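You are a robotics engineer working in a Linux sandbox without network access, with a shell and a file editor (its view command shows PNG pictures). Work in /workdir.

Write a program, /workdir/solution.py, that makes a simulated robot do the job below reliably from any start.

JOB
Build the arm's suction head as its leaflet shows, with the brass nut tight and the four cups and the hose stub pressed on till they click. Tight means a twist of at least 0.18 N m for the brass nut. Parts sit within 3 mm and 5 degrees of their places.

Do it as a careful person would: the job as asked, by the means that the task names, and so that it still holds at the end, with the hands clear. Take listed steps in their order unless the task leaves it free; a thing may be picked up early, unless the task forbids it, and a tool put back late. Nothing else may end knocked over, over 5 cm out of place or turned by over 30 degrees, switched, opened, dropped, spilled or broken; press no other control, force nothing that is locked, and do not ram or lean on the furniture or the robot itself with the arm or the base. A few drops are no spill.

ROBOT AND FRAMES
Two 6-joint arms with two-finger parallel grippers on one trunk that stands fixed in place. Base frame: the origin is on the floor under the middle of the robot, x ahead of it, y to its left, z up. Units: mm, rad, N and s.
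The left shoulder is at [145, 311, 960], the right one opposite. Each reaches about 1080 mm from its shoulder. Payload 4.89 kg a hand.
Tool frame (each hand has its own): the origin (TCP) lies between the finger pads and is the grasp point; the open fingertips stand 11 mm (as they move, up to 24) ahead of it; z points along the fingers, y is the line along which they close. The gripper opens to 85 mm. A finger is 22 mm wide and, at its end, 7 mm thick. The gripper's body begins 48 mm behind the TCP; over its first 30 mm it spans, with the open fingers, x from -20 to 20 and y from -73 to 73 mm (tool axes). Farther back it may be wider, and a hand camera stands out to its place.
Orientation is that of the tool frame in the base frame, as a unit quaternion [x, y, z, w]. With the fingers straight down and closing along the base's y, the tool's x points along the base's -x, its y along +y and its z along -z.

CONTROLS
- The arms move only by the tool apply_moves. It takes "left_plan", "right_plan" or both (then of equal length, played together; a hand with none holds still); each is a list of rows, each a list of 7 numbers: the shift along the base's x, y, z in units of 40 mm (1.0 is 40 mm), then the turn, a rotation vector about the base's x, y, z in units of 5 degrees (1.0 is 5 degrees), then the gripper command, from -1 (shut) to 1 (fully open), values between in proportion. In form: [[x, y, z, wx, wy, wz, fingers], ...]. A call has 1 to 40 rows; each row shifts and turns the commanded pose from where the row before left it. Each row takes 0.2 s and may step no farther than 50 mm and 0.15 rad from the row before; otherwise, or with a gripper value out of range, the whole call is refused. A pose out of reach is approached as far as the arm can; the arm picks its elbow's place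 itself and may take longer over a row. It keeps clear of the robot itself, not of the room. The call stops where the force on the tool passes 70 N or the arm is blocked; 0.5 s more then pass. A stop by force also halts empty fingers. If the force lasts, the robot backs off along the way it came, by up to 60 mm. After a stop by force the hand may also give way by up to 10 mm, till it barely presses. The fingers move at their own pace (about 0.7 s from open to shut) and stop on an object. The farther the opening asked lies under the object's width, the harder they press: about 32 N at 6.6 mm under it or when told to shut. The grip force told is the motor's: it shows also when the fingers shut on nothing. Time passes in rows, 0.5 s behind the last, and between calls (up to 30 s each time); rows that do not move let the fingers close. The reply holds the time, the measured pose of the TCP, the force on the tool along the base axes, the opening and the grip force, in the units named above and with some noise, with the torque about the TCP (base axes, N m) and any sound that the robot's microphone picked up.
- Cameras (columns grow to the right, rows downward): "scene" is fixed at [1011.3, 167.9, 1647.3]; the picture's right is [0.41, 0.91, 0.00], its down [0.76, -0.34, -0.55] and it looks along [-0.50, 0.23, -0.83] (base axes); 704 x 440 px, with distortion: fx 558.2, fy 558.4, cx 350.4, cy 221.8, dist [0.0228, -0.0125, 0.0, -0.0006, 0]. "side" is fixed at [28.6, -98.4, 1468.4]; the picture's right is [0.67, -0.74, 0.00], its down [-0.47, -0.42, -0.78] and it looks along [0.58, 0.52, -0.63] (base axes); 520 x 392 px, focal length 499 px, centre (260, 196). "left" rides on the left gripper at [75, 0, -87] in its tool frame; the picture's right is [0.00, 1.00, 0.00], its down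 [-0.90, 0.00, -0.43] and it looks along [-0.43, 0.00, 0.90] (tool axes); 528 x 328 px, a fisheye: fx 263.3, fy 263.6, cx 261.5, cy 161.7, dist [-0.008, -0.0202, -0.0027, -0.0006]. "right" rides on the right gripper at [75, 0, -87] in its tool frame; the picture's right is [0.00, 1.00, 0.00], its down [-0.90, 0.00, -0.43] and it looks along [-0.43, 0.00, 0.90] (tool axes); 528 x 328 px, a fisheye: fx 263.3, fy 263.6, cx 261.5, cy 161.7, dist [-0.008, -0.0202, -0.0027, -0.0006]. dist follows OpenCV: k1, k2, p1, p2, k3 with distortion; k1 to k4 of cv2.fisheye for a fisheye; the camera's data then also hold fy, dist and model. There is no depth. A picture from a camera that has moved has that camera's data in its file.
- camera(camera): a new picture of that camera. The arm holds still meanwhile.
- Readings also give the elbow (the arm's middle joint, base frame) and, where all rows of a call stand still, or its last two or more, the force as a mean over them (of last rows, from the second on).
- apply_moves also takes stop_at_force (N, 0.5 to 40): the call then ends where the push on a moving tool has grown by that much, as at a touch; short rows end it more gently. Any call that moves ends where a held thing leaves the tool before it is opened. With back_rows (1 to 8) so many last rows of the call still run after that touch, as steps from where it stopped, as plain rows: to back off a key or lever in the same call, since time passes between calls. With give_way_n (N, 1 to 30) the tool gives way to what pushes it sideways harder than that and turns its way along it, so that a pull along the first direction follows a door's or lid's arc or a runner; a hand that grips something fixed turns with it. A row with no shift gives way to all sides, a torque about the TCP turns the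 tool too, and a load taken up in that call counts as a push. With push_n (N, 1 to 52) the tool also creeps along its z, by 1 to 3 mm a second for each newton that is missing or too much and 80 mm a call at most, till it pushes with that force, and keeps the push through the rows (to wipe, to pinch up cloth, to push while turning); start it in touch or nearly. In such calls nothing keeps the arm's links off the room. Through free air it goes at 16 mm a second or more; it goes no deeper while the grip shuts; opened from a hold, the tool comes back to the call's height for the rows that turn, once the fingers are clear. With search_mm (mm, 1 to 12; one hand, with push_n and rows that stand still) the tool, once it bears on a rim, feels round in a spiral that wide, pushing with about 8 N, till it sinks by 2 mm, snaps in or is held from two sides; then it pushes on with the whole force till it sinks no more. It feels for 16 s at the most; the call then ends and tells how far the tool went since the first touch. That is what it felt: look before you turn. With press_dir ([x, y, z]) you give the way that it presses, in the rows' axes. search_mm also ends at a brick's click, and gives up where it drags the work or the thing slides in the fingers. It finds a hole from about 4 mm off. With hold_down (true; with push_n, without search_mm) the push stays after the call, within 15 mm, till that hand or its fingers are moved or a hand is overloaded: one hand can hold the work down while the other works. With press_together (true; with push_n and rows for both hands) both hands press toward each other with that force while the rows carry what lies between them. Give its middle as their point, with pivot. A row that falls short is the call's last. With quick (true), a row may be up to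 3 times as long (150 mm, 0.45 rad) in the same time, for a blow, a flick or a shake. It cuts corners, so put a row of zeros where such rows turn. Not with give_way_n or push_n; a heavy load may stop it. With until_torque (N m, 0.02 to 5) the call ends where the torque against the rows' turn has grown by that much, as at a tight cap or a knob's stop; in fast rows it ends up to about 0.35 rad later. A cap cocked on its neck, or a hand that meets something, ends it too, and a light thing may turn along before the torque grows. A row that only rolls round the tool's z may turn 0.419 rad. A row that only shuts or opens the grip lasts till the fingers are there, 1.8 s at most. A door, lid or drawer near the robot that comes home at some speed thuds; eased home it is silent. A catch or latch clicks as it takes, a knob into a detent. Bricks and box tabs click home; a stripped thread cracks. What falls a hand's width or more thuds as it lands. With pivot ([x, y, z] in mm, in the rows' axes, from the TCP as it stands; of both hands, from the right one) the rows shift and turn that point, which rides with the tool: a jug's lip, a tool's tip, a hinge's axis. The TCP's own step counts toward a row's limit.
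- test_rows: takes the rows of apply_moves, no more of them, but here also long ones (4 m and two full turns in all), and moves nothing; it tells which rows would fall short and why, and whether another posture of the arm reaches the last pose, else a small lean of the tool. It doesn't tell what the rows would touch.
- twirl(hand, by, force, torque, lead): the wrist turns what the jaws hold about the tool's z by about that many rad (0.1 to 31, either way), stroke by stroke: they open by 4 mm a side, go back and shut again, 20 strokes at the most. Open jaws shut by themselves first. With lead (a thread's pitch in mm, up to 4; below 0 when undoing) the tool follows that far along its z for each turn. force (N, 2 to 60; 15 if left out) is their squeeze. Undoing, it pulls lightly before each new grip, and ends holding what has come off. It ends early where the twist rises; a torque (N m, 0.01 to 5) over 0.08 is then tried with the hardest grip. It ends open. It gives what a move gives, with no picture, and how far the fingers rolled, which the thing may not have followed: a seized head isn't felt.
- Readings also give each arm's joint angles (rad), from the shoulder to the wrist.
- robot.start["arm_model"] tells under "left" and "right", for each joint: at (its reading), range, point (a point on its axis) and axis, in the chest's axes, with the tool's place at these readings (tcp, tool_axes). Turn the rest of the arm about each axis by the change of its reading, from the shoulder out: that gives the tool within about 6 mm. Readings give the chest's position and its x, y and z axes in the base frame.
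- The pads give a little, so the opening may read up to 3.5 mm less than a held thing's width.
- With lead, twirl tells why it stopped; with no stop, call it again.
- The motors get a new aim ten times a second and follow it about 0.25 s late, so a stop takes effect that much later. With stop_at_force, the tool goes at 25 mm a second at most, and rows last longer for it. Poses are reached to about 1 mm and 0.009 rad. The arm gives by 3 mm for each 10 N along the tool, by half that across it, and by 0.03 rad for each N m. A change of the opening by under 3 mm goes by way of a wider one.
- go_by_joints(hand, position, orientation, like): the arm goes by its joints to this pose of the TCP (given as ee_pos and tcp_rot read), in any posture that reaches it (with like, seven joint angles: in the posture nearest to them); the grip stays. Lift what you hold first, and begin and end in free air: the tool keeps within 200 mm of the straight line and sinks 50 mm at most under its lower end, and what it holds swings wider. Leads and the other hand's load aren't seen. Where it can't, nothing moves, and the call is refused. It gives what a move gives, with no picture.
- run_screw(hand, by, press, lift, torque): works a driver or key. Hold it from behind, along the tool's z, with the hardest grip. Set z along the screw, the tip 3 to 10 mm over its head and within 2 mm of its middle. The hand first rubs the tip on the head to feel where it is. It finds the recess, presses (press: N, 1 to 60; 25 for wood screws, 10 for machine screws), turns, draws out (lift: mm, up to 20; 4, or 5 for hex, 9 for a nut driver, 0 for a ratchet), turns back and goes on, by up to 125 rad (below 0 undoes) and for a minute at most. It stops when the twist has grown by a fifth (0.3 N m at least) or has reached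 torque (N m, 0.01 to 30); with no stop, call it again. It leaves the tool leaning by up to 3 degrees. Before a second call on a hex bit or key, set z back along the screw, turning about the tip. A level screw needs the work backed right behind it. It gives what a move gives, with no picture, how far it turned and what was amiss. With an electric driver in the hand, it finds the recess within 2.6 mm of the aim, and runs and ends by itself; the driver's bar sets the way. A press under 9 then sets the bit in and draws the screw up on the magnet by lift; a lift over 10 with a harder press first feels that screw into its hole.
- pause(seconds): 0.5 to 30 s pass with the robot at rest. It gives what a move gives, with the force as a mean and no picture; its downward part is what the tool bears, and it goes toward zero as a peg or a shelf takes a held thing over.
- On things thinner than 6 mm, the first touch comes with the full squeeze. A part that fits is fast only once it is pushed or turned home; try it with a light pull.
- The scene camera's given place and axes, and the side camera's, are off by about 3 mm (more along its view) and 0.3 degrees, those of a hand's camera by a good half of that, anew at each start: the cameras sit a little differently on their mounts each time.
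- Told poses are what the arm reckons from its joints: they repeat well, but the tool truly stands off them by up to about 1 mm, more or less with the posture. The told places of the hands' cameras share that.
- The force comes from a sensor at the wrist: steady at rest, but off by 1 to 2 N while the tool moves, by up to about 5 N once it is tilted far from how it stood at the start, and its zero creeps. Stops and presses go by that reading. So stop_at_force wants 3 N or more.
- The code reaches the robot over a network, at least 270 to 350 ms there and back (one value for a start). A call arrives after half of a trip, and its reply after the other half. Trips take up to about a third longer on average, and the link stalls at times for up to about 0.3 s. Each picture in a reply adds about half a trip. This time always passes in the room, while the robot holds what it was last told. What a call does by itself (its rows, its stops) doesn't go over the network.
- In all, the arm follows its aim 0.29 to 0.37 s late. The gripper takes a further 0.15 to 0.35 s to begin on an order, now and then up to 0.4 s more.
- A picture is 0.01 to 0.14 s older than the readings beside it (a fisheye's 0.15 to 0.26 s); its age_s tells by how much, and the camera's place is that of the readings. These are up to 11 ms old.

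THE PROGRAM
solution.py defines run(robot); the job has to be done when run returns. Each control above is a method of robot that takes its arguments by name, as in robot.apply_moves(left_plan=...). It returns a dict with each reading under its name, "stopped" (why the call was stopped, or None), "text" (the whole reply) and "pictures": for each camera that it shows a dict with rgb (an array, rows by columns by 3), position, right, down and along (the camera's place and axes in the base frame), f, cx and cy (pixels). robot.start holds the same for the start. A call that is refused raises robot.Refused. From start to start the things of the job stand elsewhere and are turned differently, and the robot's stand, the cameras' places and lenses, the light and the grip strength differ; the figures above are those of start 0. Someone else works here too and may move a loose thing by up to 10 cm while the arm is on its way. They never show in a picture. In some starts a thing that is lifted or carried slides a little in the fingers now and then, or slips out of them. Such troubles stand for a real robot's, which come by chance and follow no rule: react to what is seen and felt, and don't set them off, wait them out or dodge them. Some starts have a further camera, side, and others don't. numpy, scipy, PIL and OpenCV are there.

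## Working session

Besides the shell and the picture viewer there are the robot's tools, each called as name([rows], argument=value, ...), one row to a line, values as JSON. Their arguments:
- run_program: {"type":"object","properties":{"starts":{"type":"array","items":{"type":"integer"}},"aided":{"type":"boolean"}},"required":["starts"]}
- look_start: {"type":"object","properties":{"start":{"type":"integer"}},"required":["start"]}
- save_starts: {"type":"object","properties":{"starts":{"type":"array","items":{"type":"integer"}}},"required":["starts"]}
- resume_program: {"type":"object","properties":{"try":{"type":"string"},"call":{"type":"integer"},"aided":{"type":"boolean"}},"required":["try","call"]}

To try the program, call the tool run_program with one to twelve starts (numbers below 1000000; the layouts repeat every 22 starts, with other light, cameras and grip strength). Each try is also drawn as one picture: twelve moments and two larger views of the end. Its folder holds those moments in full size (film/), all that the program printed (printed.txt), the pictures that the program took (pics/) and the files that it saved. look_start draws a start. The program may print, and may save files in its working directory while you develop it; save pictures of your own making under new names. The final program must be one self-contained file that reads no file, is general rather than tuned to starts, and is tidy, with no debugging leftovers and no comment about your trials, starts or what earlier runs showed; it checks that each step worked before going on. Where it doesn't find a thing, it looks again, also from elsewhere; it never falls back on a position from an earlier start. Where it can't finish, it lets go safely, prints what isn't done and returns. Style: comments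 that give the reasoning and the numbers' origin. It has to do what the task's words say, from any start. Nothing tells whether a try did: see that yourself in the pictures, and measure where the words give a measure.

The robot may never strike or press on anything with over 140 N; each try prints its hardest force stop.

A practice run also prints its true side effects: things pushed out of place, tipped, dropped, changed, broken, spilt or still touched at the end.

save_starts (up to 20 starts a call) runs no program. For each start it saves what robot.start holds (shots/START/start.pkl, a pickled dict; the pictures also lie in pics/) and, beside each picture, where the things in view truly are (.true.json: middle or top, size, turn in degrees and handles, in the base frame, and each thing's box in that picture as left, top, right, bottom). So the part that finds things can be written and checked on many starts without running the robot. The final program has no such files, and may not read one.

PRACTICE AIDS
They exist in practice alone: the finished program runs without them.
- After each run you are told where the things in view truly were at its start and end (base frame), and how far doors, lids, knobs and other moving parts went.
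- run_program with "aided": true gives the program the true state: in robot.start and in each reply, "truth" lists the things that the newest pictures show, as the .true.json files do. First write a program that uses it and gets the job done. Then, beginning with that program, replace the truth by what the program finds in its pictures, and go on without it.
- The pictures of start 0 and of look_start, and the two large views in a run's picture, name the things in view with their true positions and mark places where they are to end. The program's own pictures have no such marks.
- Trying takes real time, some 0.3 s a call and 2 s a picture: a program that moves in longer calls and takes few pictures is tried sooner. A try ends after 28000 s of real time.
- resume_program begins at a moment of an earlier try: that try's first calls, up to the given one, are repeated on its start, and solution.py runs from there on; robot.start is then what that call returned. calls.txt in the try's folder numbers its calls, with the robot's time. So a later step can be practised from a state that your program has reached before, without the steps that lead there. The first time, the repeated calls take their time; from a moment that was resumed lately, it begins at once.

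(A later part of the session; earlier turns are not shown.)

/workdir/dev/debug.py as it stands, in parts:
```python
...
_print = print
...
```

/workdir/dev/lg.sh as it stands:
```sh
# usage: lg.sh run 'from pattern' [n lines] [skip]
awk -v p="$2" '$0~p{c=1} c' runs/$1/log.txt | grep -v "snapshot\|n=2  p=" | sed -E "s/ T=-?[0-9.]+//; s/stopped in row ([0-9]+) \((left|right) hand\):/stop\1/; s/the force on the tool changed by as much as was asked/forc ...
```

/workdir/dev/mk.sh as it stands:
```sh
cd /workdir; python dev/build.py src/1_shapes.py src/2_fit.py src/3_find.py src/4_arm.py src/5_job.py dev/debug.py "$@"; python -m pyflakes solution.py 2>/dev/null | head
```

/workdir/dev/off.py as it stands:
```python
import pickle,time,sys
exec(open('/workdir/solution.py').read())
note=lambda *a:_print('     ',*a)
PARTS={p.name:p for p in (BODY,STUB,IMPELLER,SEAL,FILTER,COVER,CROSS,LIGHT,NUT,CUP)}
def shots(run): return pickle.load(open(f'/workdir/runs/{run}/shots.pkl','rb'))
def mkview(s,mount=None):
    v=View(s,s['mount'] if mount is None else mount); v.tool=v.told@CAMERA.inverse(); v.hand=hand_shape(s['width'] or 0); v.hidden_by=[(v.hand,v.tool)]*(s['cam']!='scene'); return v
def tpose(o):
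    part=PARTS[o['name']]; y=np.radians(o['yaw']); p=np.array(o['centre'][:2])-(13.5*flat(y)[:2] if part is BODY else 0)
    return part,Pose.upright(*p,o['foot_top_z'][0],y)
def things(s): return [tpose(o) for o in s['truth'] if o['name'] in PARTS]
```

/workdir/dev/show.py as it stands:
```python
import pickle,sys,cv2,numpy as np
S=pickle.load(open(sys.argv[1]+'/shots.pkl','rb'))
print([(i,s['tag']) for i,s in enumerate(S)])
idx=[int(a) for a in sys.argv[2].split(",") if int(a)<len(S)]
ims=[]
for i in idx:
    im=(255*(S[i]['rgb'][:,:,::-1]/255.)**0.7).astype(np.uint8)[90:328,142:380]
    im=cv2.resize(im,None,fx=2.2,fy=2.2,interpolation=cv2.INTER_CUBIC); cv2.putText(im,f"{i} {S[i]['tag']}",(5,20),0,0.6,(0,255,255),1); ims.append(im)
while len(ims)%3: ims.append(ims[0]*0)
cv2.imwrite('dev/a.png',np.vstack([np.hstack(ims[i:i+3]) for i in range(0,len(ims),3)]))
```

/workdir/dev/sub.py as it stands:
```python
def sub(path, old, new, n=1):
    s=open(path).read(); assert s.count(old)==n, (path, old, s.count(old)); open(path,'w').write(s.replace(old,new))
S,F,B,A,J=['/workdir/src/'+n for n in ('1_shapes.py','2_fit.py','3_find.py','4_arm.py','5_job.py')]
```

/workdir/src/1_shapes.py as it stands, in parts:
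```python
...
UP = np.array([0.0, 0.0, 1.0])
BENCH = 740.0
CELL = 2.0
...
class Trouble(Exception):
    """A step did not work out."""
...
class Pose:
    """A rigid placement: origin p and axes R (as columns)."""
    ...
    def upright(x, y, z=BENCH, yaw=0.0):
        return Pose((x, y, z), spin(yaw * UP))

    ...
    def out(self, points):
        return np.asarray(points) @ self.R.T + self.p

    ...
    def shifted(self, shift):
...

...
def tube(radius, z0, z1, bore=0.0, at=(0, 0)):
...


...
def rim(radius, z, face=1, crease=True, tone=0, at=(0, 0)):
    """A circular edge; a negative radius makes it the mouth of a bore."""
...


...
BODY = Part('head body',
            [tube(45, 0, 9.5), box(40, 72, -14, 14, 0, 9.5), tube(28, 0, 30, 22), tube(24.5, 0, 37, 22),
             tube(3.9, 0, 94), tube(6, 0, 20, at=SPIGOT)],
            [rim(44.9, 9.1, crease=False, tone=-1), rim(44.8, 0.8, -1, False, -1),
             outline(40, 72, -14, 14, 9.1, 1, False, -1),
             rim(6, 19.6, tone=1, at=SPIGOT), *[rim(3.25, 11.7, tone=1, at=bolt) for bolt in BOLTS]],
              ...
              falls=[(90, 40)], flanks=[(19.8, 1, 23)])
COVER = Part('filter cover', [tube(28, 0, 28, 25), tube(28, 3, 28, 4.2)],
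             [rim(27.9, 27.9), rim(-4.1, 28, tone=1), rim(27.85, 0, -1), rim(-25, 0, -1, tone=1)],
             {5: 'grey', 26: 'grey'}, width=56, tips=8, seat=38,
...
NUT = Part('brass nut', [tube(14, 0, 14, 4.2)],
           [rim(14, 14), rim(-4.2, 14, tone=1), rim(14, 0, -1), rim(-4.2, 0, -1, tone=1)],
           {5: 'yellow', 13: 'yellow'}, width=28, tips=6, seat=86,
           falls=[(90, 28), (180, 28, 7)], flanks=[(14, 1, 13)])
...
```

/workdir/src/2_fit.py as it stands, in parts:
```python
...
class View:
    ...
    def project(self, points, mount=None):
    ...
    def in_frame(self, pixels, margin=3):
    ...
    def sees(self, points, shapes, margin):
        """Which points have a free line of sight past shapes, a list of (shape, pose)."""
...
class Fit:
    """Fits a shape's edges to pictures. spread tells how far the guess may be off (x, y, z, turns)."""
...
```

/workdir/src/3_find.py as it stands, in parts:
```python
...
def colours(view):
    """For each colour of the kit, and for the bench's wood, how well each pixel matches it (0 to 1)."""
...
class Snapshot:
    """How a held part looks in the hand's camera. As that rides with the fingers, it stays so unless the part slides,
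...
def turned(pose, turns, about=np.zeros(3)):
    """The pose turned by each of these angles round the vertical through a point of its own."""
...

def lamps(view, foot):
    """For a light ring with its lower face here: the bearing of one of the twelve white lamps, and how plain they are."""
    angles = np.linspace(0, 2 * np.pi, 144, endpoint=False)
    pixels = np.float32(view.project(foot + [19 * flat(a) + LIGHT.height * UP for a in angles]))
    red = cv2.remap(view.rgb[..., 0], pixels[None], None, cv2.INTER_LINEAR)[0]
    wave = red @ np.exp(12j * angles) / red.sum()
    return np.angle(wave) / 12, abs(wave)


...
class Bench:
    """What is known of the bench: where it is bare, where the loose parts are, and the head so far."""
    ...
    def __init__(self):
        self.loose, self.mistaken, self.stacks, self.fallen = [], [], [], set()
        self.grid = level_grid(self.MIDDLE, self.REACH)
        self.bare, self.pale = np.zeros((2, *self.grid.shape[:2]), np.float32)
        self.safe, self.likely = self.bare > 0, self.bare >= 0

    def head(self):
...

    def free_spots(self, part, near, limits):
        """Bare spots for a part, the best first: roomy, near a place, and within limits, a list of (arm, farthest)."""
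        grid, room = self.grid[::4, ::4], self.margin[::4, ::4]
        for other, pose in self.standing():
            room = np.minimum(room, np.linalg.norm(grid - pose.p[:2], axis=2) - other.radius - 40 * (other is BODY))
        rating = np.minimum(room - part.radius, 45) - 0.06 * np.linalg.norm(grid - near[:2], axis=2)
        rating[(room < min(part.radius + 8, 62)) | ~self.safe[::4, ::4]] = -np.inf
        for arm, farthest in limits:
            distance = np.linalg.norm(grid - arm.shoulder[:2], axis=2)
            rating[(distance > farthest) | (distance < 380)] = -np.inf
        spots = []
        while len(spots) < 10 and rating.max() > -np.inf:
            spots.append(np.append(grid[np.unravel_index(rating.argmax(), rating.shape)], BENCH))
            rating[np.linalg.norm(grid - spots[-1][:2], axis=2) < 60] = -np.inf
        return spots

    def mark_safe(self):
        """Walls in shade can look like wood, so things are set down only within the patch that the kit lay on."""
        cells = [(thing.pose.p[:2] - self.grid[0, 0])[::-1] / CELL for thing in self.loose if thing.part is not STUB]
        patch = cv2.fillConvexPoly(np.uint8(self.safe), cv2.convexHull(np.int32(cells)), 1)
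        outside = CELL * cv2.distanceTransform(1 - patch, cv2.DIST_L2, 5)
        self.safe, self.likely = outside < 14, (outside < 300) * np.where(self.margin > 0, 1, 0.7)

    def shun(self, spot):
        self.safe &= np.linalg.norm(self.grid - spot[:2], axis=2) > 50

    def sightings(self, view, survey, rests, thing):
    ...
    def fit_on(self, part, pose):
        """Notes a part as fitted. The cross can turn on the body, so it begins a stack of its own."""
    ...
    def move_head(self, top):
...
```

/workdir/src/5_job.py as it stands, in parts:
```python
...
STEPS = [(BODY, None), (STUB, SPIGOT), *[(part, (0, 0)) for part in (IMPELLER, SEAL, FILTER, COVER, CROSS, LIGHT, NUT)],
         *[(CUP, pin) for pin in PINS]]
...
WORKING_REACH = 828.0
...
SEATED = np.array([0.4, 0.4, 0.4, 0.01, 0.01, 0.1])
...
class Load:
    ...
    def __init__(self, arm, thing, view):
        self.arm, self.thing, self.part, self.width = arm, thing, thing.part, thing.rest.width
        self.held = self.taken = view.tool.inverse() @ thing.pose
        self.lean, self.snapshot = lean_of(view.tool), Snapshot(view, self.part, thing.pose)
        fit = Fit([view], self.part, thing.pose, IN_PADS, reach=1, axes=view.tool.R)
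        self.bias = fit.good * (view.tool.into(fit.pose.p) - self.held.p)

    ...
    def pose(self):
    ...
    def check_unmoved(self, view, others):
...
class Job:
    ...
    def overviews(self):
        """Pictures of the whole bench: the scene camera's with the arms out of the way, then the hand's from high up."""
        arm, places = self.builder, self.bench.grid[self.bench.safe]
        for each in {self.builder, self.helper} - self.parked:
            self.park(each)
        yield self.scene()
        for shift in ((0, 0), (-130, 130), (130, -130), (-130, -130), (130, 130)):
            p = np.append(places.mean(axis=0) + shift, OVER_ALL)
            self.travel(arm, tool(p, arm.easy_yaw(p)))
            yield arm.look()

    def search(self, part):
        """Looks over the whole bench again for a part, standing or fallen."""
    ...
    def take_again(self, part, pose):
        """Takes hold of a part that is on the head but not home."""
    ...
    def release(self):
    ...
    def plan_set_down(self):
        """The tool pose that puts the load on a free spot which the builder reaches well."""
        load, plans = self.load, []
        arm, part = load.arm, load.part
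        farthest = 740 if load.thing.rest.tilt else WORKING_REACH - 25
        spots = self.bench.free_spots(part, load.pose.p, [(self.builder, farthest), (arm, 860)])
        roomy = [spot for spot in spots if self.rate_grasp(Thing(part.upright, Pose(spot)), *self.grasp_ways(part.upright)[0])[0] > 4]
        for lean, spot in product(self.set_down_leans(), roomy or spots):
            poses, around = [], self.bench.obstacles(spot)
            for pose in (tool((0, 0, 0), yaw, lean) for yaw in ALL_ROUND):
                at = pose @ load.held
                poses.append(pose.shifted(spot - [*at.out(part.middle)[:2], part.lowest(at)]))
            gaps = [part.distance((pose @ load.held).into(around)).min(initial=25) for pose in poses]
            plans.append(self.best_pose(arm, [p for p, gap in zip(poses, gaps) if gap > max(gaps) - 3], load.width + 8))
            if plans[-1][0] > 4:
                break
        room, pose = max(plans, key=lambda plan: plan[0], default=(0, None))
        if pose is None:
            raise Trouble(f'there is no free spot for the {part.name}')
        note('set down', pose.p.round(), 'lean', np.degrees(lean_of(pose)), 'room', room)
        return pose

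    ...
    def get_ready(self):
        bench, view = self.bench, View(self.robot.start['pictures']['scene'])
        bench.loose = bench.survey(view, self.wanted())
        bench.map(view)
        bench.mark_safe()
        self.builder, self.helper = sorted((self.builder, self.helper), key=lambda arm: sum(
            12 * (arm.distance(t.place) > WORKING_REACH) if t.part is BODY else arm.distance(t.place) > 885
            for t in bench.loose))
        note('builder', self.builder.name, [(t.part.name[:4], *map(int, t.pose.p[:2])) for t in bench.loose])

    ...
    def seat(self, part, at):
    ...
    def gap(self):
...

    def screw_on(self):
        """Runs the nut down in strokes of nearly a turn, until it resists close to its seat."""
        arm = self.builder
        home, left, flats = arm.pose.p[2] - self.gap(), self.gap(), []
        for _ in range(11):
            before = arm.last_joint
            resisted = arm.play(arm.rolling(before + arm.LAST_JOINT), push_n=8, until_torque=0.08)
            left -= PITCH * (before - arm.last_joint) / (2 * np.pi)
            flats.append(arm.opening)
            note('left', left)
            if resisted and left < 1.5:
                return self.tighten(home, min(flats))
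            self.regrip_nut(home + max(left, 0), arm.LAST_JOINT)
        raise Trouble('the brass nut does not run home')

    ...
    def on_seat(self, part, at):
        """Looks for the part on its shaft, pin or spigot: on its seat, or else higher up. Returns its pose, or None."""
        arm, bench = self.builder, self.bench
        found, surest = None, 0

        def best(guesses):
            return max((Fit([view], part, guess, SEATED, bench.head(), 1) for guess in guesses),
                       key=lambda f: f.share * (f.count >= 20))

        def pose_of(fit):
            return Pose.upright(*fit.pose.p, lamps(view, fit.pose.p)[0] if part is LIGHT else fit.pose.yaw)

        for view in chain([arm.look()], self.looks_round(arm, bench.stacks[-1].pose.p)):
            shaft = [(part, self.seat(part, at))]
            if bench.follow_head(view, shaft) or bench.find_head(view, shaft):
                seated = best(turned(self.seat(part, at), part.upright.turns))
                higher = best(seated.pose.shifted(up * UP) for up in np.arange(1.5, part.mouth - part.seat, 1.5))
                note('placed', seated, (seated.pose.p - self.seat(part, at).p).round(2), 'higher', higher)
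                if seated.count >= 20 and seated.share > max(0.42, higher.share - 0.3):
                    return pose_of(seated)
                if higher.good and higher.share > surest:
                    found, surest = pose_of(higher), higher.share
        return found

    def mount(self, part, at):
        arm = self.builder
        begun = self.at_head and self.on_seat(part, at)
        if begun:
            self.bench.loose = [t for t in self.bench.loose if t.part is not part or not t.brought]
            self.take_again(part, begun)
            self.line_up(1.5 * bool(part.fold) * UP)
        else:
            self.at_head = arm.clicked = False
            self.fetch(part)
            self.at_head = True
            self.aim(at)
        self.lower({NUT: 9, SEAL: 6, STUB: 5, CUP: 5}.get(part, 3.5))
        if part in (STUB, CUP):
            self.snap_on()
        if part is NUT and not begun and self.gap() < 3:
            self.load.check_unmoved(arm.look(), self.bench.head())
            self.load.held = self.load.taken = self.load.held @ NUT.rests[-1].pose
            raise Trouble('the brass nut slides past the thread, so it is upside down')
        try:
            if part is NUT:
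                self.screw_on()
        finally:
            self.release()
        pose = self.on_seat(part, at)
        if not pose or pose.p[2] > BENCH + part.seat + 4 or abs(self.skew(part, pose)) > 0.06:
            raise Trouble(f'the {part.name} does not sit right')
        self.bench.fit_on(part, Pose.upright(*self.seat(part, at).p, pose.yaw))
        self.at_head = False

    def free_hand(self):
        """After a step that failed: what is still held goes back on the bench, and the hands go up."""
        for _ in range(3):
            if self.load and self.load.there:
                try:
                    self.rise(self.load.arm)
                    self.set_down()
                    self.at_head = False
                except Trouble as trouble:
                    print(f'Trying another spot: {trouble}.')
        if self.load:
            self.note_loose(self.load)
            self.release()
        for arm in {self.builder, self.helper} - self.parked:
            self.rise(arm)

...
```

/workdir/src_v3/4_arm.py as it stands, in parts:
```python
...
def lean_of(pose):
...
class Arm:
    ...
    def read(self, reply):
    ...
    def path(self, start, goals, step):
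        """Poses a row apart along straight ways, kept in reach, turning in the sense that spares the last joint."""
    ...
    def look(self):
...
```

View /workdir/dev/a.png

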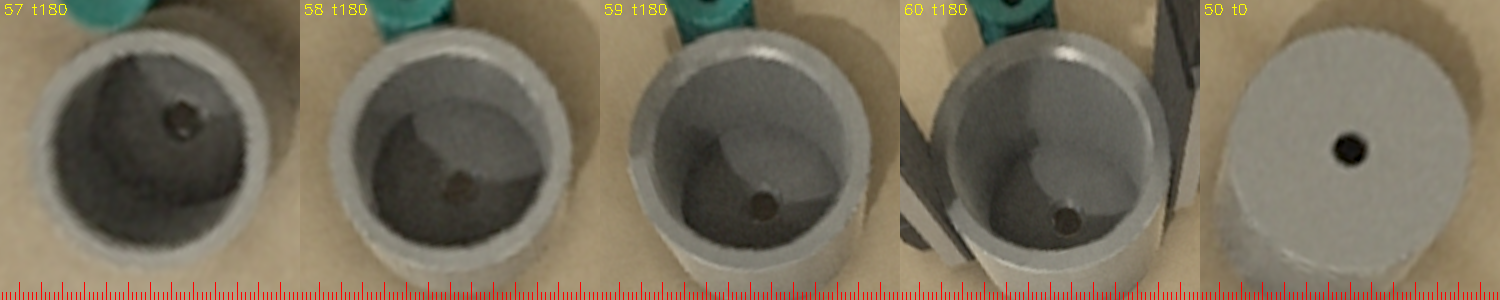

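```bash
cd /workdir; cat > /tmp/e.py <<'EOF'
exec(open('/workdir/dev/sub.py').read())
sub(S,"[tube(28, 0, 28, 25), tube(28, 3, 28, 4.2)]","[tube(28, 0, 28, 22.3), tube(28, 24, 28, 4.2)]")
sub(S,"rim(-25, 0, -1, tone=1)]","rim(-22.3, 0, -1, tone=1)]")
EOF
python /tmp/e.py; sh dev/mk.sh; N=30 python dev/t9.py "031_start26" cover | cut -c1-170; sh dev/lg.sh 031_start33 "===== brass" 150 | grep -v "seen\|plan\|shot\|close\|gripped\|held\|head \[" | cut -c1-140 | sed -n '1,75p'
```

```text
1_start26 58  cover 180 -> (180, [-1.0, -0.0, 0.0], 168) 0:0.77,0.77/101 180:0.76,0.79/163 90:0.69,0.38/209 90:0.69,0.44/154 0.6s
1_start26 64  cover 180 -> (180, [-0.0, -1.0, 0.0], 175) 0:0.87,0.71/101 180:0.86,0.85/162 90:0.75,0.31/209 90:0.75,0.41/153 0.6s
1_start26 70  cover 180 -> (180, [-1.0, -1.0, 0.0], 176) 0:0.87,0.77/101 180:0.85,0.86/161 90:0.76,0.31/209 90:0.76,0.39/154 0.6s
1_start26 76  cover 180 -> (180, [-1.0, -1.0, 0.0], 167) 0:0.88,0.70/101 180:0.86,0.82/161 90:0.76,0.28/209 90:0.76,0.39/153 0.6s
 ===== brass nut
#293 t=556 r n=6 p=[613.2, -192.6, 879.4] y=-150 F=[-0.2, -0.2, 1.1] w=44.4 
#295 t=558 r n=5 p=[617.4, -194.2, 787.9] y=-150 F=[-0.4, -0.6, 0.7] w=44.4 
#297 t=561 r n=3 {saf: 5} p=[618.0, -195.3, 769.9] y=-150 F=[0.0, -0.6, 0.3] w=44.4 
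#300 t=568 r n=19 p=[591.5, -176.0, 884.1] y=-117 F=[0.0, 1.4, -0.7] w=28.7 
 DROPPED brass nut [ 581. -198. 866.] lean 53.36
 TRUTH [([513.0, -205.0, 747.0], 180)]
 PRINT Trying again: the brass nut is not in the fingers.
#305 t=578 r n=17 p=[591.4, -176.2, 884.1] y=-116 F=[0.5, 1.2, 0.4] w=36.0 
#306 t=582 r n=17 p=[591.0, -176.6, 884.0] y=-116 F=[1.0, 1.8, 0.1] w=36.0 
#307 t=586 r n=12 p=[583.5, -192.5, 878.7] y=-130 F=[-0.2, -0.2, 0.9] w=44.0 
#309 t=589 r n=4 p=[512.9, -206.1, 879.0] y=-135 F=[0.1, -0.3, 1.4] w=44.0 
#311 t=592 r n=5 p=[512.8, -205.7, 788.3] y=-135 F=[0.1, -0.5, 0.6] w=44.0 
#313 t=594 r n=3 {saf: 5} p=[511.9, -204.9, 770.2] y=-135 F=[-0.2, 0.0, 0.6] w=44.0 
 room 7.54
#316 t=600 r n=14 p=[716.6, -299.3, 885.1] y=-141 F=[-0.5, -0.2, 0.0] w=28.7 
#318 t=602 r n=4 {saf: 8} p=[716.6, -299.2, 872.8] y=-141 F=[-0.8, -0.6, 0.1] w=28.7 
 shift [-0.42 -0.06 -0. ] turn 0.0 tilt 0.38
#320 t=604 r n=1 p=[716.0, -299.5, 872.8] y=-141 F=[-0.7, -0.2, 0.0] w=28.7 
#321 t=606 r n=3 {saf: 6.0} p=[715.6, -299.6, 864.3] y=-141 F=[-0.9, -0.4, 2.3] w=28.7 stop3 force
 gap 7.7
#322 t=609 r n=9 {'push_n': 8, 'until_torque': 0.08} p=[716.7, -299.6, 855.9] y=10 F=[-0.6, 0.1, 6.3] w=28.7 
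 left 6.97
#324 t=615 r n=16 p=[716.2, -299.6, 863.9] y=-11 F=[-0.2, -1.0, 0.8] w=37.6 
#327 t=621 r n=4 p=[716.3, -299.7, 879.3] y=-12 F=[-0.2, -0.2, 0.1] w=36.0 
 PRINT Trying again: the brass nut is not in the fingers.
#328 t=622 r n=3 p=[716.3, -299.7, 879.2] y=-12 F=[-0.5, 0.0, 0.5] w=36.0 
 placed [ 716.6 -299.71 825.97] yaw -111.5 tilt 0.3 share 0.78/90 [ 0.12 0.01 -0.03] higher [ 717.07 -299.82 827.07] yaw -111.5 tilt 0.5 sha
#330 t=626 r n=14 p=[716.2, -299.6, 879.3] y=-105 F=[-0.1, -0.6, 0.2] w=36.0 
#331 t=628 r n=3 p=[716.2, -299.8, 874.0] y=-105 F=[0.1, -0.2, 1.1] w=36.0 
#333 t=630 r n=3 {saf: 5} p=[716.0, -300.1, 855.2] y=-105 F=[0.0, 0.0, 1.0] w=36.0 
#336 t=634 r n=1 p=[716.0, -300.0, 855.5] y=-105 F=[0.7, -0.3, 1.3] w=28.7 
#337 t=635 r n=1 {saf: 6.0} p=[716.0, -300.1, 855.5] y=-105 F=[1.2, -0.4, 1.2] w=28.7 stop1 force
 gap -0.03
#338 t=641 r n=11 {'push_n': 8, 'until_torque': 0.08} p=[716.6, -299.8, 855.1] y=10 F=[-0.7, -0.5, 9.2] w=28.7 
 left -0.89
#340 t=648 r n=16 p=[717.0, -300.1, 855.7] y=-12 F=[0.2, -0.5, 0.9] w=36.7 
#342 t=656 r n=15 {'push_n': 8, 'until_torque': 0.08} p=[716.7, -299.9, 855.2] y=10 F=[-0.8, -0.3, 6.8] w=28.7 
 left -2.06
#344 t=663 r n=16 p=[716.6, -299.8, 855.9] y=-11 F=[-0.4, -0.2, 0.2] w=37.6 
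#346 t=672 r n=15 {'push_n': 8, 'until_torque': 0.08} p=[717.2, -299.8, 855.6] y=10 F=[2.1, 0.5, 6.3] w=28.1 
 left -3.24
#348 t=679 r n=16 p=[716.6, -300.0, 856.3] y=-12 F=[-0.3, -0.4, 0.4] w=37.2 
#350 t=685 r n=15 {'push_n': 8, 'until_torque': 0.08} p=[715.8, -300.1, 855.2] y=174 F=[-1.7, -0.3, 2.9] w=28.4 stop9 the torque grew by the
 left -3.84
#375 t=724 r n=3 {'push_n': 17} p=[716.5, -300.0, 855.6] y=-158 F=[-4.1, -0.8, 17.5] w=28.1 
#376 t=727 r n=8 {'push_n': 17, 'until_torque': (0.28)} p=[717.3, -299.7, 855.5] y=-175 F=[-2.7, 0.3, 17.1] w=28.1 
 tighten back 28.0 squeeze 40.8 goal 0.28 0.28 False sunk 0.03
#380 t=734 r n=3 {'push_n': 17} p=[716.3, -300.0, 853.7] y=-176 F=[-4.1, -0.6, 17.8] w=28.1 
#381 t=736 r n=8 {'push_n': 17, 'until_torque': (0.28)} p=[716.8, -299.6, 853.5] y=166 F=[-4.5, -0.3, 17.8] w=28.1 
 tighten back 0.0 squeeze 40.5 goal 0.28 0.28 False sunk 2.03
#385 t=743 r n=3 {'push_n': 17} p=[716.8, -299.7, 854.2] y=166 F=[-4.6, -1.0, 17.4] w=28.1 
#386 t=746 r n=8 {'push_n': 17, 'until_torque': (0.20)} p=[716.9, -299.7, 854.0] y=148 F=[-1.1, 0.2, 16.4] w=28.1 
 tighten back 0.0 squeeze 41.0 goal 0.2 0.2 False sunk 1.53
#390 t=753 r n=3 {'push_n': 17} p=[716.5, -300.2, 854.0] y=148 F=[-4.2, -0.1, 17.5] w=28.1 
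#391 t=757 r n=8 {'push_n': 17, 'until_torque': (0.20)} p=[717.1, -299.9, 853.8] y=130 F=[-4.1, -0.1, 16.8] w=28.1 
 tighten back 0.0 squeeze 40.7 goal 0.2 0.2 False sunk 1.73
#395 t=764 r n=3 {'push_n': 17} p=[716.5, -300.1, 854.2] y=130 F=[-3.0, 0.1, 16.5] w=28.1 
#396 t=767 r n=8 {'push_n': 17, 'until_torque': (0.20)} p=[717.3, -300.0, 854.0] y=112 F=[-2.5, 2.0, 18.3] w=28.1 
 tighten back 0.0 squeeze 40.4 goal 0.2 0.2 False sunk 1.53
#398 t=771 r n=4 p=[716.8, -300.1, 878.5] y=112 F=[0.4, 0.3, 0.7] w=36.4 
 PRINT Trying again: the brass nut does not get tight.
#399 t=773 r n=3 p=[716.7, -300.1, 878.5] y=112 F=[0.5, 0.3, 0.7] w=36.4 
 base [ 717.86 -300.52 740. ] yaw -113.8 tilt 0.1 share 0.74/73
 placed [ 718.31 -300.84 826.05] yaw -29.7 tilt 0.2 share 0.86/91 [ 0.6 -0.04 0.05] higher [ 718.21 -300.45 827.17] yaw -29.7 tilt 0.3 share
#401 t=780 r n=3 p=[717.5, -301.3, 878.5] y=113 F=[-0.1, -0.9, 0.4] w=36.4 
#402 t=782 r n=3 p=[717.8, -301.1, 874.1] y=112 F=[0.2, -0.5, 1.1] w=36.4 
#404 t=784 r n=3 {saf: 5} p=[717.3, -301.9, 855.3] y=112 F=[0.1, -0.2, 0.1] w=36.4 
#407 t=787 r n=1 p=[717.4, -301.8, 855.5] y=112 F=[0.5, 0.2, 0.7] w=28.1 
#408 t=789 r n=1 {saf: 6.0} p=[717.4, -301.8, 855.5] y=112 F=[0.2, -0.2, 1.2] w=28.1 stop1 force
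 gap 0.05
#409 t=791 r n=5 {'push_n': 8, 'until_torque': 0.08} p=[717.5, -301.0, 855.2] y=9 F=[-2.9, 2.2, 8.4] w=28.1 
 left -0.31
#411 t=797 r n=16 p=[717.1, -302.0, 855.3] y=-12 F=[-1.0, -0.6, 0.6] w=37.2 
#413 t=806 r n=15 {'push_n': 8, 'until_torque': 0.08} p=[717.4, -301.2, 853.7] y=10 F=[-0.6, -0.6, 7.6] w=28.1 
```

```bash
cd /workdir; cat > dev/t11.py <<'EOF'
# on_seat shares with the part present / absent, from the 'placed' pictures of old runs
exec(open('/workdir/dev/off.py').read())
import glob,os,re,collections
note=lambda *a:None
res=collections.defaultdict(list)
for run in sorted(sum([glob.glob('/workdir/runs/'+a) for a in sys.argv[1].split(',')],[])):
    S=shots(os.path.basename(run)); L=open(run+'/log.txt').read().split('\n')
    b=Bench(); step=-1; shot=None; last=None; body=None; seq=[]
    for l in L:
        if '=====' in l:
            if last: seq.append(last)
            step+=1; last=None
        m=re.search(r'shot (\d+)',l) if l.startswith('#') else None
        if m: shot=int(m[1])
        m=re.search(r'(calibrated|placed|head) \[ *([-\d.]+) +([-\d.]+) +([-\d.]+) *\] yaw ([-\d.]+)',l)
        if m and m[1]=='calibrated': body=Pose.upright(float(m[2]),float(m[3]),BENCH,np.radians(float(m[5])))
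        if m and m[1]=='head' and 'find' not in l: head=Pose.upright(float(m[2]),float(m[3]),BENCH,np.radians(float(m[5])))
        if m and m[1]=='placed': last=(step,shot,head,np.radians(float(m[5])))
    if body is None: continue
    b.fit_on(BODY,body); job=Job.__new__(Job); job.bench=b
    def test(v,part,at):
        def best(guesses): return max((Fit([v],part,g,SEATED,b.head(),1) for g in guesses),key=lambda f:f.share*(f.count>=20))
        seated=best(turned(job.seat(part,at),part.upright.turns))
        higher=best(seated.pose.shifted(up*UP) for up in np.arange(1.5,part.mouth-part.seat,1.5))
        def paint(f):
            top=list(part.paint.values())[-1]; c=colours(v)[top]
            pts=f.pose.out(part.skin[part.skin[:,2]>list(part.paint)[-1]-3]); pts=pts[v.sees(pts+2*UP,b.head()+v.hidden_by,0.5)]
            px=np.float32(v.project(pts)); return cv2.remap(np.float32(c),px[None],None,cv2.INTER_LINEAR).mean() if len(px) else -1
        return seated.share*(seated.count>=20),higher.share*(higher.count>=20),paint(seated),paint(higher),lamps(v,seated.pose.p)[1]
    for step,shot,head,yaw in seq:
        part,at=STEPS[step]; v=mkview(S[shot]); b.move_head(head)
        res[part.name,'present'].append(test(v,part,at))
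        b.fit_on(part,Pose.upright(*job.seat(part,at).p,yaw))
        if step+1<len(STEPS): res[STEPS[step+1][0].name,'absent'].append(test(v,*STEPS[step+1]))
for k,r in sorted(res.items()):
    r=np.array(r); _print(f'{k[0]:15s}{k[1]:8s}',len(r),*[f'{n} {c.min():.2f}-{c.max():.2f}' for n,c in zip(('seated','higher','paint','paintH','lamps'),r.T)])
EOF
time python dev/t11.py "030_*,031_*"
```

```text
brass nut      absent   10 seated 0.13-0.30 higher 0.26-0.34 paint 0.00-0.00 paintH 0.00-0.00 lamps 0.01-0.05
brass nut      present  8 seated 0.68-0.85 higher 0.78-0.88 paint 0.79-0.83 paintH 0.77-0.81 lamps 0.02-0.07
filter cover   absent   13 seated 0.10-0.28 higher 0.23-0.38 paint 0.44-0.53 paintH 0.41-0.51 lamps 0.00-0.03
filter cover   present  12 seated 0.69-0.90 higher 0.71-0.93 paint 0.97-0.99 paintH 0.96-0.99 lamps 0.00-0.03
hose stub      present  14 seated 0.69-0.90 higher 0.69-0.90 paint 0.82-1.00 paintH 0.82-0.99 lamps 0.02-0.08
impeller       absent   14 seated 0.00-0.08 higher 0.17-0.43 paint 0.00-0.00 paintH 0.00-0.01 lamps 0.01-0.09
impeller       present  14 seated 0.56-0.88 higher 0.52-0.88 paint 1.00-1.00 paintH 1.00-1.00 lamps 0.01-0.05
light ring     absent   12 seated 0.25-0.47 higher 0.28-0.41 paint 0.00-0.00 paintH 0.00-0.00 lamps 0.01-0.03
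light ring     present  10 seated 0.67-0.88 higher 0.69-0.85 paint 0.88-0.92 paintH 0.87-0.91 lamps 0.21-0.37
nozzle cross   absent   12 seated 0.08-0.23 higher 0.09-0.26 paint 0.46-0.56 paintH 0.36-0.56 lamps 0.00-0.01
nozzle cross   present  12 seated 0.61-0.82 higher 0.64-0.81 paint 0.76-0.82 paintH 0.75-0.82 lamps 0.01-0.03
pleated filter absent   14 seated 0.23-0.57 higher 0.36-0.60 paint 0.00-0.03 paintH 0.00-0.08 lamps 0.01-0.07
pleated filter present  13 seated 0.46-0.66 higher 0.51-0.63 paint 0.91-0.96 paintH 0.90-0.96 lamps 0.01-0.03
seal ring      absent   14 seated 0.18-0.39 higher 0.19-0.38 paint 0.00-0.00 paintH 0.00-0.00 lamps 0.05-0.13
seal ring      present  14 seated 0.55-0.95 higher 0.69-0.99 paint 0.77-0.94 paintH 0.76-0.95 lamps 0.01-0.08
suction cup    absent   32 seated 0.00-0.32 higher 0.00-0.28 paint -1.00-0.18 paintH -1.00-0.18 lamps 0.01-0.05
suction cup    present  24 seated 0.67-0.93 higher 0.66-0.93 paint 0.87-0.96 paintH 0.87-0.95 lamps 0.00-0.04
real	1m10.378s
user	1m9.642s
sys	0m0.859s
```

```bash
cd /workdir; cat > /tmp/e.py <<'EOF'
exec(open('/workdir/dev/sub.py').read())
sub(B,'''def lamps(view, foot):''','''def painted(view, part, pose, others):
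    """How well the picture has the part's colour where its top would show (0 to 1)."""
    level, colour = max(part.paint.items())
    points = pose.out(part.skin[part.skin[:, 2] > level - 3])
    points = points[view.in_frame(view.project(points)) & view.sees(points + 2 * UP, others + view.hidden_by, 0.5)]
    columns, rows = np.int32(np.rint(view.project(points))).T
    return colours(view)[colour][rows, columns].sum() / max(len(points), 1)


def lamps(view, foot):''')
sub(J,'''                if seated.count >= 20 and seated.share > max(0.42, higher.share - 0.3):
                    return pose_of(seated)
                if higher.good and higher.share > surest:
''','''                if seated.count >= 20 and seated.share > max(0.36, higher.share - 0.3) and coloured(seated):
                    return pose_of(seated)
                if higher.good and higher.share > surest and coloured(higher):
''')
sub(J,'''        def pose_of(fit):
''','''        def coloured(fit):
            return painted(view, part, fit.pose, bench.head()) > 0.4

        def pose_of(fit):
''')
sub(J,'''        if part is NUT and not begun and self.gap() < 3:
            self.load.check_unmoved(arm.look(), self.bench.head())
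            self.load.held = self.load.taken = self.load.held @ NUT.rests[-1].pose
            raise Trouble('the brass nut slides past the thread, so it is upside down')
        try:
            if part is NUT:
                self.screw_on()
        finally:
            self.release()
''','''        if part is NUT and not begun and self.gap() < 3:
            self.reject_nut()
        if part is NUT:
            self.screw_on()
        self.release()
''')
sub(J,'''    def screw_on(self):
''','''    def reject_nut(self):
        """The nut looks alike from both sides, but upside down it finds no thread and slides to its seat."""
        load = self.load
        load.check_unmoved(load.arm.look(), self.bench.head())
        load.held, load.fast = load.held @ NUT.rests[-1].pose, False
        load.taken = load.held
        raise Trouble('the brass nut slides past the thread, so it is upside down')

    def screw_on(self):
''')
sub(J,'''        home, left, flats = arm.pose.p[2] - self.gap(), self.gap(), []
''','''        home, left, flats = arm.pose.p[2] - self.gap(), self.gap(), []
        self.load.fast = True
''')
sub(J,'''            note('left', left)
''','''            note('left', left, 'gap', self.gap())
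            if self.gap() < min(left - 4.5, 1):
                self.reject_nut()
''')
sub(J,'''        self.lean, self.snapshot = lean_of(view.tool), Snapshot(view, self.part, thing.pose)
''','''        self.lean, self.snapshot, self.fast = lean_of(view.tool), Snapshot(view, self.part, thing.pose), False
''')
sub(J,'''            if self.load and self.load.there:
''','''            if self.load and self.load.there and not self.load.fast:
''')
sub(J,'''            self.take_again(part, begun)
''','''            self.take_again(part, begun)
            self.load.fast = part is NUT
''')
EOF
python /tmp/e.py; sh dev/mk.sh; grep -h -A1 "until_torque': 0.08" runs/030_start[4568]/log.txt | grep -v "^--" | sed -E 's/.* p=\[[-0-9.]+, [-0-9.]+, ([0-9.]+)\].*/\1/' | paste - - | tr -s ' ' | tr '\n' ';' | cut -c1-900; echo; sh dev/lg.sh 031_start37 "DROPPED impeller" 70 | cut -c1-140
```

```text
862.2	 left 6.9;860.9	 left 5.73;858.5	 left 4.55;857.0	 left 3.38;857.0	 left 2.2;855.2	 left 1.03;854.1	 left 0.04;862.0	 left 6.5;860.8	 left 5.33;858.8	 left 4.16;857.2	 left 2.98;856.2	 left 1.81;855.7	 left 0.63;854.9	 left -0.12;863.0	 left 6.67;860.9	 left 5.5;860.3	 left 4.33;858.7	 left 3.16;857.2	 left 1.98;856.3	 left 0.81;854.9	 left -0.25;861.4	 left 6.61;861.0	 left 5.44;859.1	 left 4.27;857.6	 left 3.09;856.8	 left 1.92;855.2	 left 0.75;854.7	 left -0.08;

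 DROPPED impeller [619. -2. 871.] lean 53.72
#117 shot 40 scene 
 TRUTH [([563.0, -34.0, 754.0], 124)]
 PRINT Trying again: the impeller is not in the fingers.
#119 t=291 l n=17 p=[622.9, -33.5, 896.5] y=98 F=[1.2, 1.3, 1.0] w=20.0 
#120 t=295 l n=17 p=[622.9, -33.6, 896.4] y=98 F=[1.0, 0.9, 0.9] w=20.0 
 plan impeller left 15.0 room -2.89 distance 708.09
#121 t=299 l n=12 p=[619.6, -10.9, 881.0] y=95 F=[0.4, 0.6, 0.6] w=32.0 
#122 shot 41 left 
 seen impeller 90 0.89 [578.84 -31.75 761. ] yaw -57.3 tilt 90.0 share 0.51/53
 seen impeller 90 0.89 [571.09 1.22 761. ] yaw -41.7 tilt 90.0 share 0.49/39
 seen impeller 131 0.89 [573.95 -26.68 765.03] yaw -46.0 tilt 131.0 share 0.38/98
 seen impeller 131 0.89 [568.13 -21.72 765.03] yaw 126.3 tilt 131.0 share 0.43/77
 seen impeller 0 0.85 [563.63 -33.99 740. ] share 0.47/66
 seen impeller 131 0.77 [755.75 12.1 765.03] yaw -110.5 tilt 131.0 share 0.38/99
 seen impeller 131 0.77 [745.67 25.88 765.03] yaw 112.9 tilt 131.0 share 0.30/88
 seen impeller 90 0.74 [746.22 23.44 761. ] yaw -82.5 tilt 90.0 share 0.28/101
 seen impeller 90 0.74 [754.5 -2.32 761. ] yaw -86.2 tilt 90.0 share 0.41/78
 seen impeller 0 0.73 [766.12 11.02 740. ] share 0.33/73
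#123 t=304 l n=12 p=[646.8, -24.7, 929.7] y=153 F=[-0.4, 0.6, -0.5] w=32.0 
#124 shot 42 left 
 seen impeller 131 0.98 [571.4 -26.53 765.03] yaw -148.8 tilt 131.0 share 0.50/101
 seen impeller 131 0.98 [571.74 -27.29 765.03] yaw 40.3 tilt 131.0 share 0.69/88
 seen impeller 0 0.97 [565.72 -33.31 740. ] share 0.30/50
 seen impeller 90 0.93 [578.38 -14.22 761. ] yaw -138.5 tilt 90.0 share 0.27/102
 seen impeller 90 0.93 [561.52 -36.73 761. ] yaw -127.6 tilt 90.0 share 0.48/77
 plan impeller left -30.0 room 15.0 distance 678.18
#125 t=309 l n=14 p=[560.5, -35.4, 881.2] y=-140 F=[0.4, 0.8, 0.2] w=58.0 
#126 shot 43 left 
 seen impeller 90 0.86 [554.76 -34.32 761. ] yaw -4.4 tilt 90.0 share 0.38/101
 seen impeller 90 0.86 [582.85 -43.46 761. ] yaw -44.6 tilt 90.0 share 0.18/55
 seen impeller 131 0.85 [569.78 -25.77 765.03] yaw 35.5 tilt 131.0 share 0.38/101
 seen impeller 131 0.85 [565.79 -33.07 765.03] yaw -110.8 tilt 131.0 share 0.32/88
 seen impeller 131 0.8 [569.79 -25.69 765.03] yaw 35.1 tilt 131.0 share 0.38/101
 seen impeller 131 0.8 [554.93 -44.94 765.03] yaw -149.9 tilt 131.0 share 0.22/90
 seen impeller 0 0.77 [559.33 -25.6 740. ] share 0.32/72
 seen impeller 131 0.31 [550.24 -57.76 765.03] yaw -18.5 tilt 131.0 share 0.22/102
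 seen impeller 131 0.31 [539.83 -45.21 765.03] yaw 150.1 tilt 131.0 share 0.17/88
 seen impeller 90 0.48 [725.37 -15.42 761. ] yaw 120.3 tilt 90.0 share 0.26/78
 seen impeller 90 0.48 [699.45 4.15 761. ] yaw 119.6 tilt 90.0 share 0.35/48
 seen impeller 131 0.37 [713.53 9.24 765.03] yaw 121.8 tilt 131.0 share 0.21/102
 seen impeller 131 0.37 [722.57 -18.28 765.03] yaw -59.2 tilt 131.0 share 0.23/101
#127 t=315 l n=14 p=[589.9, -48.4, 929.7] y=150 F=[-0.3, 0.6, -0.3] w=58.0 
#128 shot 44 left 
 seen impeller 90 0.97 [574.17 -27.77 761. ] yaw -152.8 tilt 90.0 share 0.43/70
 seen impeller 90 0.97 [549. -42.19 761. ] yaw -140.6 tilt 90.0 share 0.40/45
 seen impeller 131 0.96 [571.23 -27.66 765.03] yaw 41.6 tilt 131.0 share 0.72/100
 seen impeller 131 0.96 [557.73 -32.74 765.03] yaw -130.3 tilt 131.0 share 0.38/88
 seen impeller 0 0.92 [567.5 -31.66 740. ] share 0.30/50
 seen impeller 131 0.8 [571.23 -27.66 765.03] yaw 41.7 tilt 131.0 share 0.72/100
 seen impeller 131 0.8 [564.95 -38.15 765.03] yaw -125.8 tilt 131.0 share 0.31/93
 plan impeller left -30.0 room 15.0 distance 678.29
#129 t=321 l n=14 p=[560.1, -36.8, 881.9] y=-139 F=[0.3, 0.6, -0.1] w=58.0 
#130 shot 45 left 
 seen impeller 90 0.86 [546.4 -36.44 761. ] yaw -19.6 tilt 90.0 share 0.34/101
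 seen impeller 90 0.86 [578.63 -37.16 761. ] yaw -16.0 tilt 90.0 share 0.30/77
 seen impeller 131 0.86 [569.42 -24.36 765.03] yaw 32.7 tilt 131.0 share 0.38/101
 seen impeller 131 0.86 [567.99 -35.11 765.03] yaw -90.9 tilt 131.0 share 0.36/88
 seen impeller 131 0.8 [572.84 -26.1 765.03] yaw 41.8 tilt 131.0 share 0.69/49
 seen impeller 131 0.8 [555.59 -45.24 765.03] yaw -126.3 tilt 131.0 share 0.26/88
 seen impeller 0 0.77 [573.52 -25.29 740. ] share 0.36/73
#131 t=324 l n=4 p=[561.7, -34.8, 812.6] y=-138 F=[1.0, 0.8, -0.1] w=58.0 
#132 shot 46 left 
 close [574.62 -28.19 765.03] yaw 37.0 tilt 131.0 share 0.45/76
 PRINT Trying again: the impeller is no longer where it was seen.
#133 t=327 l n=5 p=[561.6, -34.7, 881.5] y=-138 F=[0.6, 0.5, -0.8] w=58.0 
 plan impeller left -30.0 room 15.0 distance 678.48
#134 t=328 l n=3 p=[561.9, -34.6, 881.5] y=-138 F=[0.4, 0.7, -0.6] w=58.0 
#135 shot 47 left 
 seen impeller 131 0.87 [571.72 -25.54 765.03] yaw 38.1 tilt 131.0 share 0.46/72
```

```bash
cd /workdir; sh dev/lg.sh 031_start37 "DROPPED impeller" 400 71 | grep -v "seen imp" | cut -c1-140 | head -50; python dev/show.py runs/031_start37 41,43,46 >/dev/null
```

```text
#136 t=334 l n=14 p=[590.2, -47.5, 929.8] y=149 F=[0.1, 0.6, -0.2] w=58.0 
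#137 shot 48 left 
 plan impeller left -30.0 room 15.0 distance 678.16
#138 t=339 l n=14 p=[560.9, -35.4, 881.1] y=-138 F=[0.6, 0.6, 0.5] w=58.0 
#139 shot 49 left 
#140 t=343 l n=4 p=[560.8, -34.1, 813.1] y=-141 F=[0.9, 0.5, 0.0] w=58.0 
#141 shot 50 left 
 close [574.89 -28.4 765.03] yaw 38.2 tilt 131.0 share 0.54/76
#142 t=346 l n=5 {saf: 5} p=[563.5, -36.0, 774.8] y=-141 F=[0.2, 0.4, -0.1] w=58.0 
#144 shot 51 left 
 gripped [573.02 -27.35 765.03] yaw 41.3 tilt 131.0 share 0.48/75
 PRINT Trying again: there is no free spot for the impeller.
#145 t=351 l n=4 p=[563.3, -35.6, 817.8] y=-141 F=[1.1, 0.3, -0.5] w=42.0 
 PRINT Trying another spot: there is no free spot for the impeller.
#146 t=352 l n=3 p=[563.4, -35.7, 817.8] y=-141 F=[0.9, 0.7, -0.4] w=42.0 
 PRINT Trying another spot: there is no free spot for the impeller.
#147 t=354 l n=3 p=[563.4, -35.7, 817.8] y=-141 F=[0.8, 0.7, -0.3] w=42.0 
 PRINT Trying another spot: there is no free spot for the impeller.
#149 t=358 l n=5 p=[563.6, -36.1, 881.4] y=-141 F=[0.3, 0.2, -0.1] w=46.4 
#150 t=359 l n=3 p=[563.7, -36.1, 881.4] y=-141 F=[0.5, 0.4, -0.2] w=46.4 
 plan impeller left -30.0 room 15.0 distance 680.6
#151 t=361 l n=3 p=[563.4, -35.3, 881.4] y=-142 F=[0.7, 0.3, -0.1] w=58.4 
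#152 shot 52 left 
 plan impeller left 0.0 room 10.94 distance 667.43
#153 t=366 l n=13 p=[595.1, 21.5, 881.1] y=135 F=[-0.3, 0.4, -0.5] w=31.6 
#154 shot 53 left 
#155 t=370 l n=4 p=[594.0, 21.9, 802.2] y=135 F=[0.4, 0.2, 0.0] w=31.6 
#156 shot 54 left 
 close [594.64 19.88 740. ] share 0.81/68
#157 t=372 l n=3 {saf: 5} p=[594.8, 21.0, 781.4] y=135 F=[0.2, 0.6, -0.2] w=31.6 
#159 shot 55 left 
 gripped [595.5 20.05 740. ] share 0.67/61
 room 0.79
#160 t=378 l n=10 p=[680.3, 78.1, 896.6] y=172 F=[-0.5, 0.3, -0.9] w=15.2 
#161 shot 56 left ['impeller [679.0, 78.0, 869.0] -35.0 t0']
 held [680.24 77.28 855.3 ] yaw 37.4 tilt 0.2 share 0.80/61 [-0.3 -0.47 -0. ]
 head [680.27 77.48 740. ] yaw -7.9 share 0.61/125
#162 t=380 l n=4 {saf: 8} p=[680.5, 78.3, 883.0] y=172 F=[0.0, 0.5, 0.3] w=15.2 
#163 shot 57 left ['impeller [680.0, 78.0, 856.0] -35.0 t0']
 held [680.65 76.94 841.83] yaw 37.5 tilt 0.2 share 0.77/60 [0.05 0.06 0. ]
 head [680.58 77.31 740. ] yaw -7.7 share 0.84/74
 shift [ 0.01 0.4 -0. ] turn 0.09
#164 t=382 l n=1 p=[680.5, 78.3, 883.1] y=172 F=[-0.1, 0.5, 0.2] w=15.2 
#165 t=387 l n=13 {saf: 6.0} p=[680.7, 78.5, 791.4] y=172 F=[-0.2, 0.4, 1.1] w=15.2 stop13 force
 gap 0.22
#167 t=391 l n=5 p=[680.1, 78.8, 879.1] y=172 F=[-0.1, 0.5, -0.8] w=20.0 
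#168 shot 58 left 
 head [679.94 77.4 740. ] yaw -7.8 share 0.79/201
 placed [679.91 77.37 750. ] yaw -7.8 share 0.70/33 [-0.03 -0.03 0. ] higher [679.7 77.34 751.44] yaw -7.8 tilt 0.3 share 0.61/33
 ===== seal ring
```

View /workdir/dev/a.png

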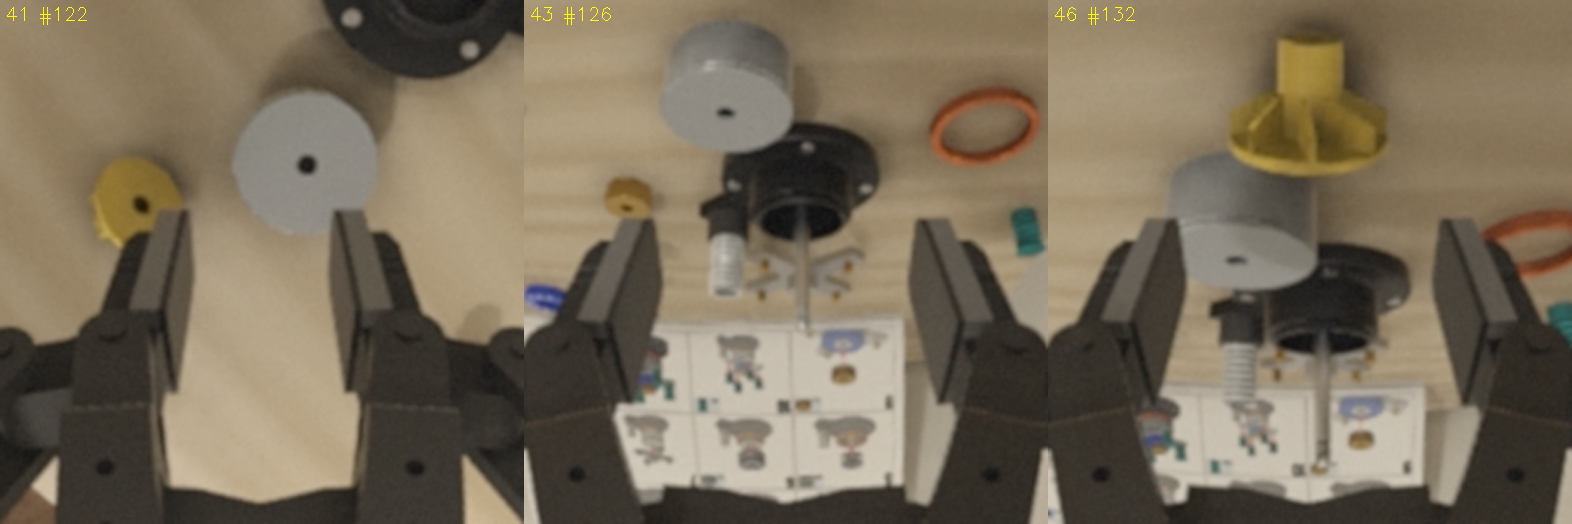

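```bash
cd /workdir; cat > /tmp/e.py <<'EOF'
exec(open('/workdir/dev/sub.py').read())
sub(B,"        self.safe, self.likely = self.bare > 0, self.bare >= 0\n","        self.outside, self.likely = None, True\n")
sub(B,'''    def free_spots(self, part, near, limits):
        """Bare spots for a part, the best first: roomy, near a place, and within limits, a list of (arm, farthest)."""
''','''    def free_spots(self, part, near, limits, border=14):
        """Bare spots for a part, the best first: roomy, near a place, and within limits, a list of (arm, farthest)."""
''')
sub(B,"| ~self.safe[::4, ::4]] = -np.inf","| (self.outside[::4, ::4] >= border)] = -np.inf")
sub(B,'''    def mark_safe(self):
        """Walls in shade can look like wood, so things are set down only within the patch that the kit lay on."""
''','''    def mark_patch(self):
        """Walls in shade can look like wood, so things are set down only on or close by the patch that the kit lay on."""
''')
sub(B,'''        patch = cv2.fillConvexPoly(np.uint8(self.safe), cv2.convexHull(np.int32(cells)), 1)
        outside = CELL * cv2.distanceTransform(1 - patch, cv2.DIST_L2, 5)
        self.safe, self.likely = outside < 14, (outside < 300) * np.where(self.margin > 0, 1, 0.7)
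''','''        patch = cv2.fillConvexPoly(np.zeros(self.bare.shape, np.uint8), cv2.convexHull(np.int32(cells)), 1)
        self.outside = CELL * cv2.distanceTransform(1 - patch, cv2.DIST_L2, 5)
        self.likely = (self.outside < 300) * np.where(self.margin > 0, 1, 0.7)
''')
sub(B,"        self.safe &= np.linalg.norm(self.grid - spot[:2], axis=2) > 50\n","        self.outside[np.linalg.norm(self.grid - spot[:2], axis=2) < 50] = np.inf\n")
sub(J,"self.bench.grid[self.bench.safe]","self.bench.grid[self.bench.outside < 14]")
sub(J,"bench.mark_safe()","bench.mark_patch()")
sub(J,'''        spots = self.bench.free_spots(part, load.pose.p, [(self.builder, farthest), (arm, 860)])
''','''        spots = (self.bench.free_spots(part, load.pose.p, [(self.builder, farthest), (arm, 860)])
                 or self.bench.free_spots(part, load.pose.p, [(self.builder, WORKING_REACH - 25), (arm, 860)], border=70))
''')
EOF
python /tmp/e.py; sh dev/mk.sh; grep -n "safe\b" dev/*.py | head -5; grep -B12 -A6 "falls short" runs/031_start37/log.txt | grep -v "seen \|snapshot" | cut -c1-220
```

```text
#64 t=153 l n=4  p=[726.3, 236.7, 802.9] y=28 F=[-0.3, 0.3, -0.1] T=0.01 w=36.0 
#65 shot 24 left 
    close [691.8  215.13 754.39] yaw -151.1 tilt 95.0 share 0.66/153
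#66 t=156 l n=5 {'stop_at_force': 5} p=[726.7, 235.6, 769.7] y=28 F=[-0.2, 0.6, -0.2] T=0.03 w=36.0 
#67 t=158 l n=2  p=[726.6, 235.6, 769.7] y=29 F=[-0.4, 0.2, 0.3] T=0.01 w=18.8 
#68 shot 25 left 
    gripped [690.67 214.45 754.39] yaw -151.7 tilt 95.0 share 0.62/99
    set down [581. 177. 780.] lean 75.07 room 13.56
#69 t=165 l n=28  p=[580.9, 178.4, 906.1] y=51 F=[1.4, 0.5, 0.4] T=0.15 w=18.8 
    PRINT Trying again: the left arm falls short.
#70 t=170 l n=21  p=[581.0, 178.4, 905.8] y=52 F=[0.7, 1.0, 0.7] T=0.04 w=18.8 
    set down [590. 174. 780.] lean 75.07 room 5.73
#71 t=176 l n=26  p=[589.7, 175.1, 895.0] y=82 F=[1.0, 1.3, 1.6] T=0.17 w=18.8 
#72 shot 26 left ['hose stub [592.0, 193.0, 881.0] -44.0 t1']
    held [591.93 192.56 856.24] yaw 83.2 tilt 0.5 share 0.82/98 [0.01 0.05 0.  ]
```

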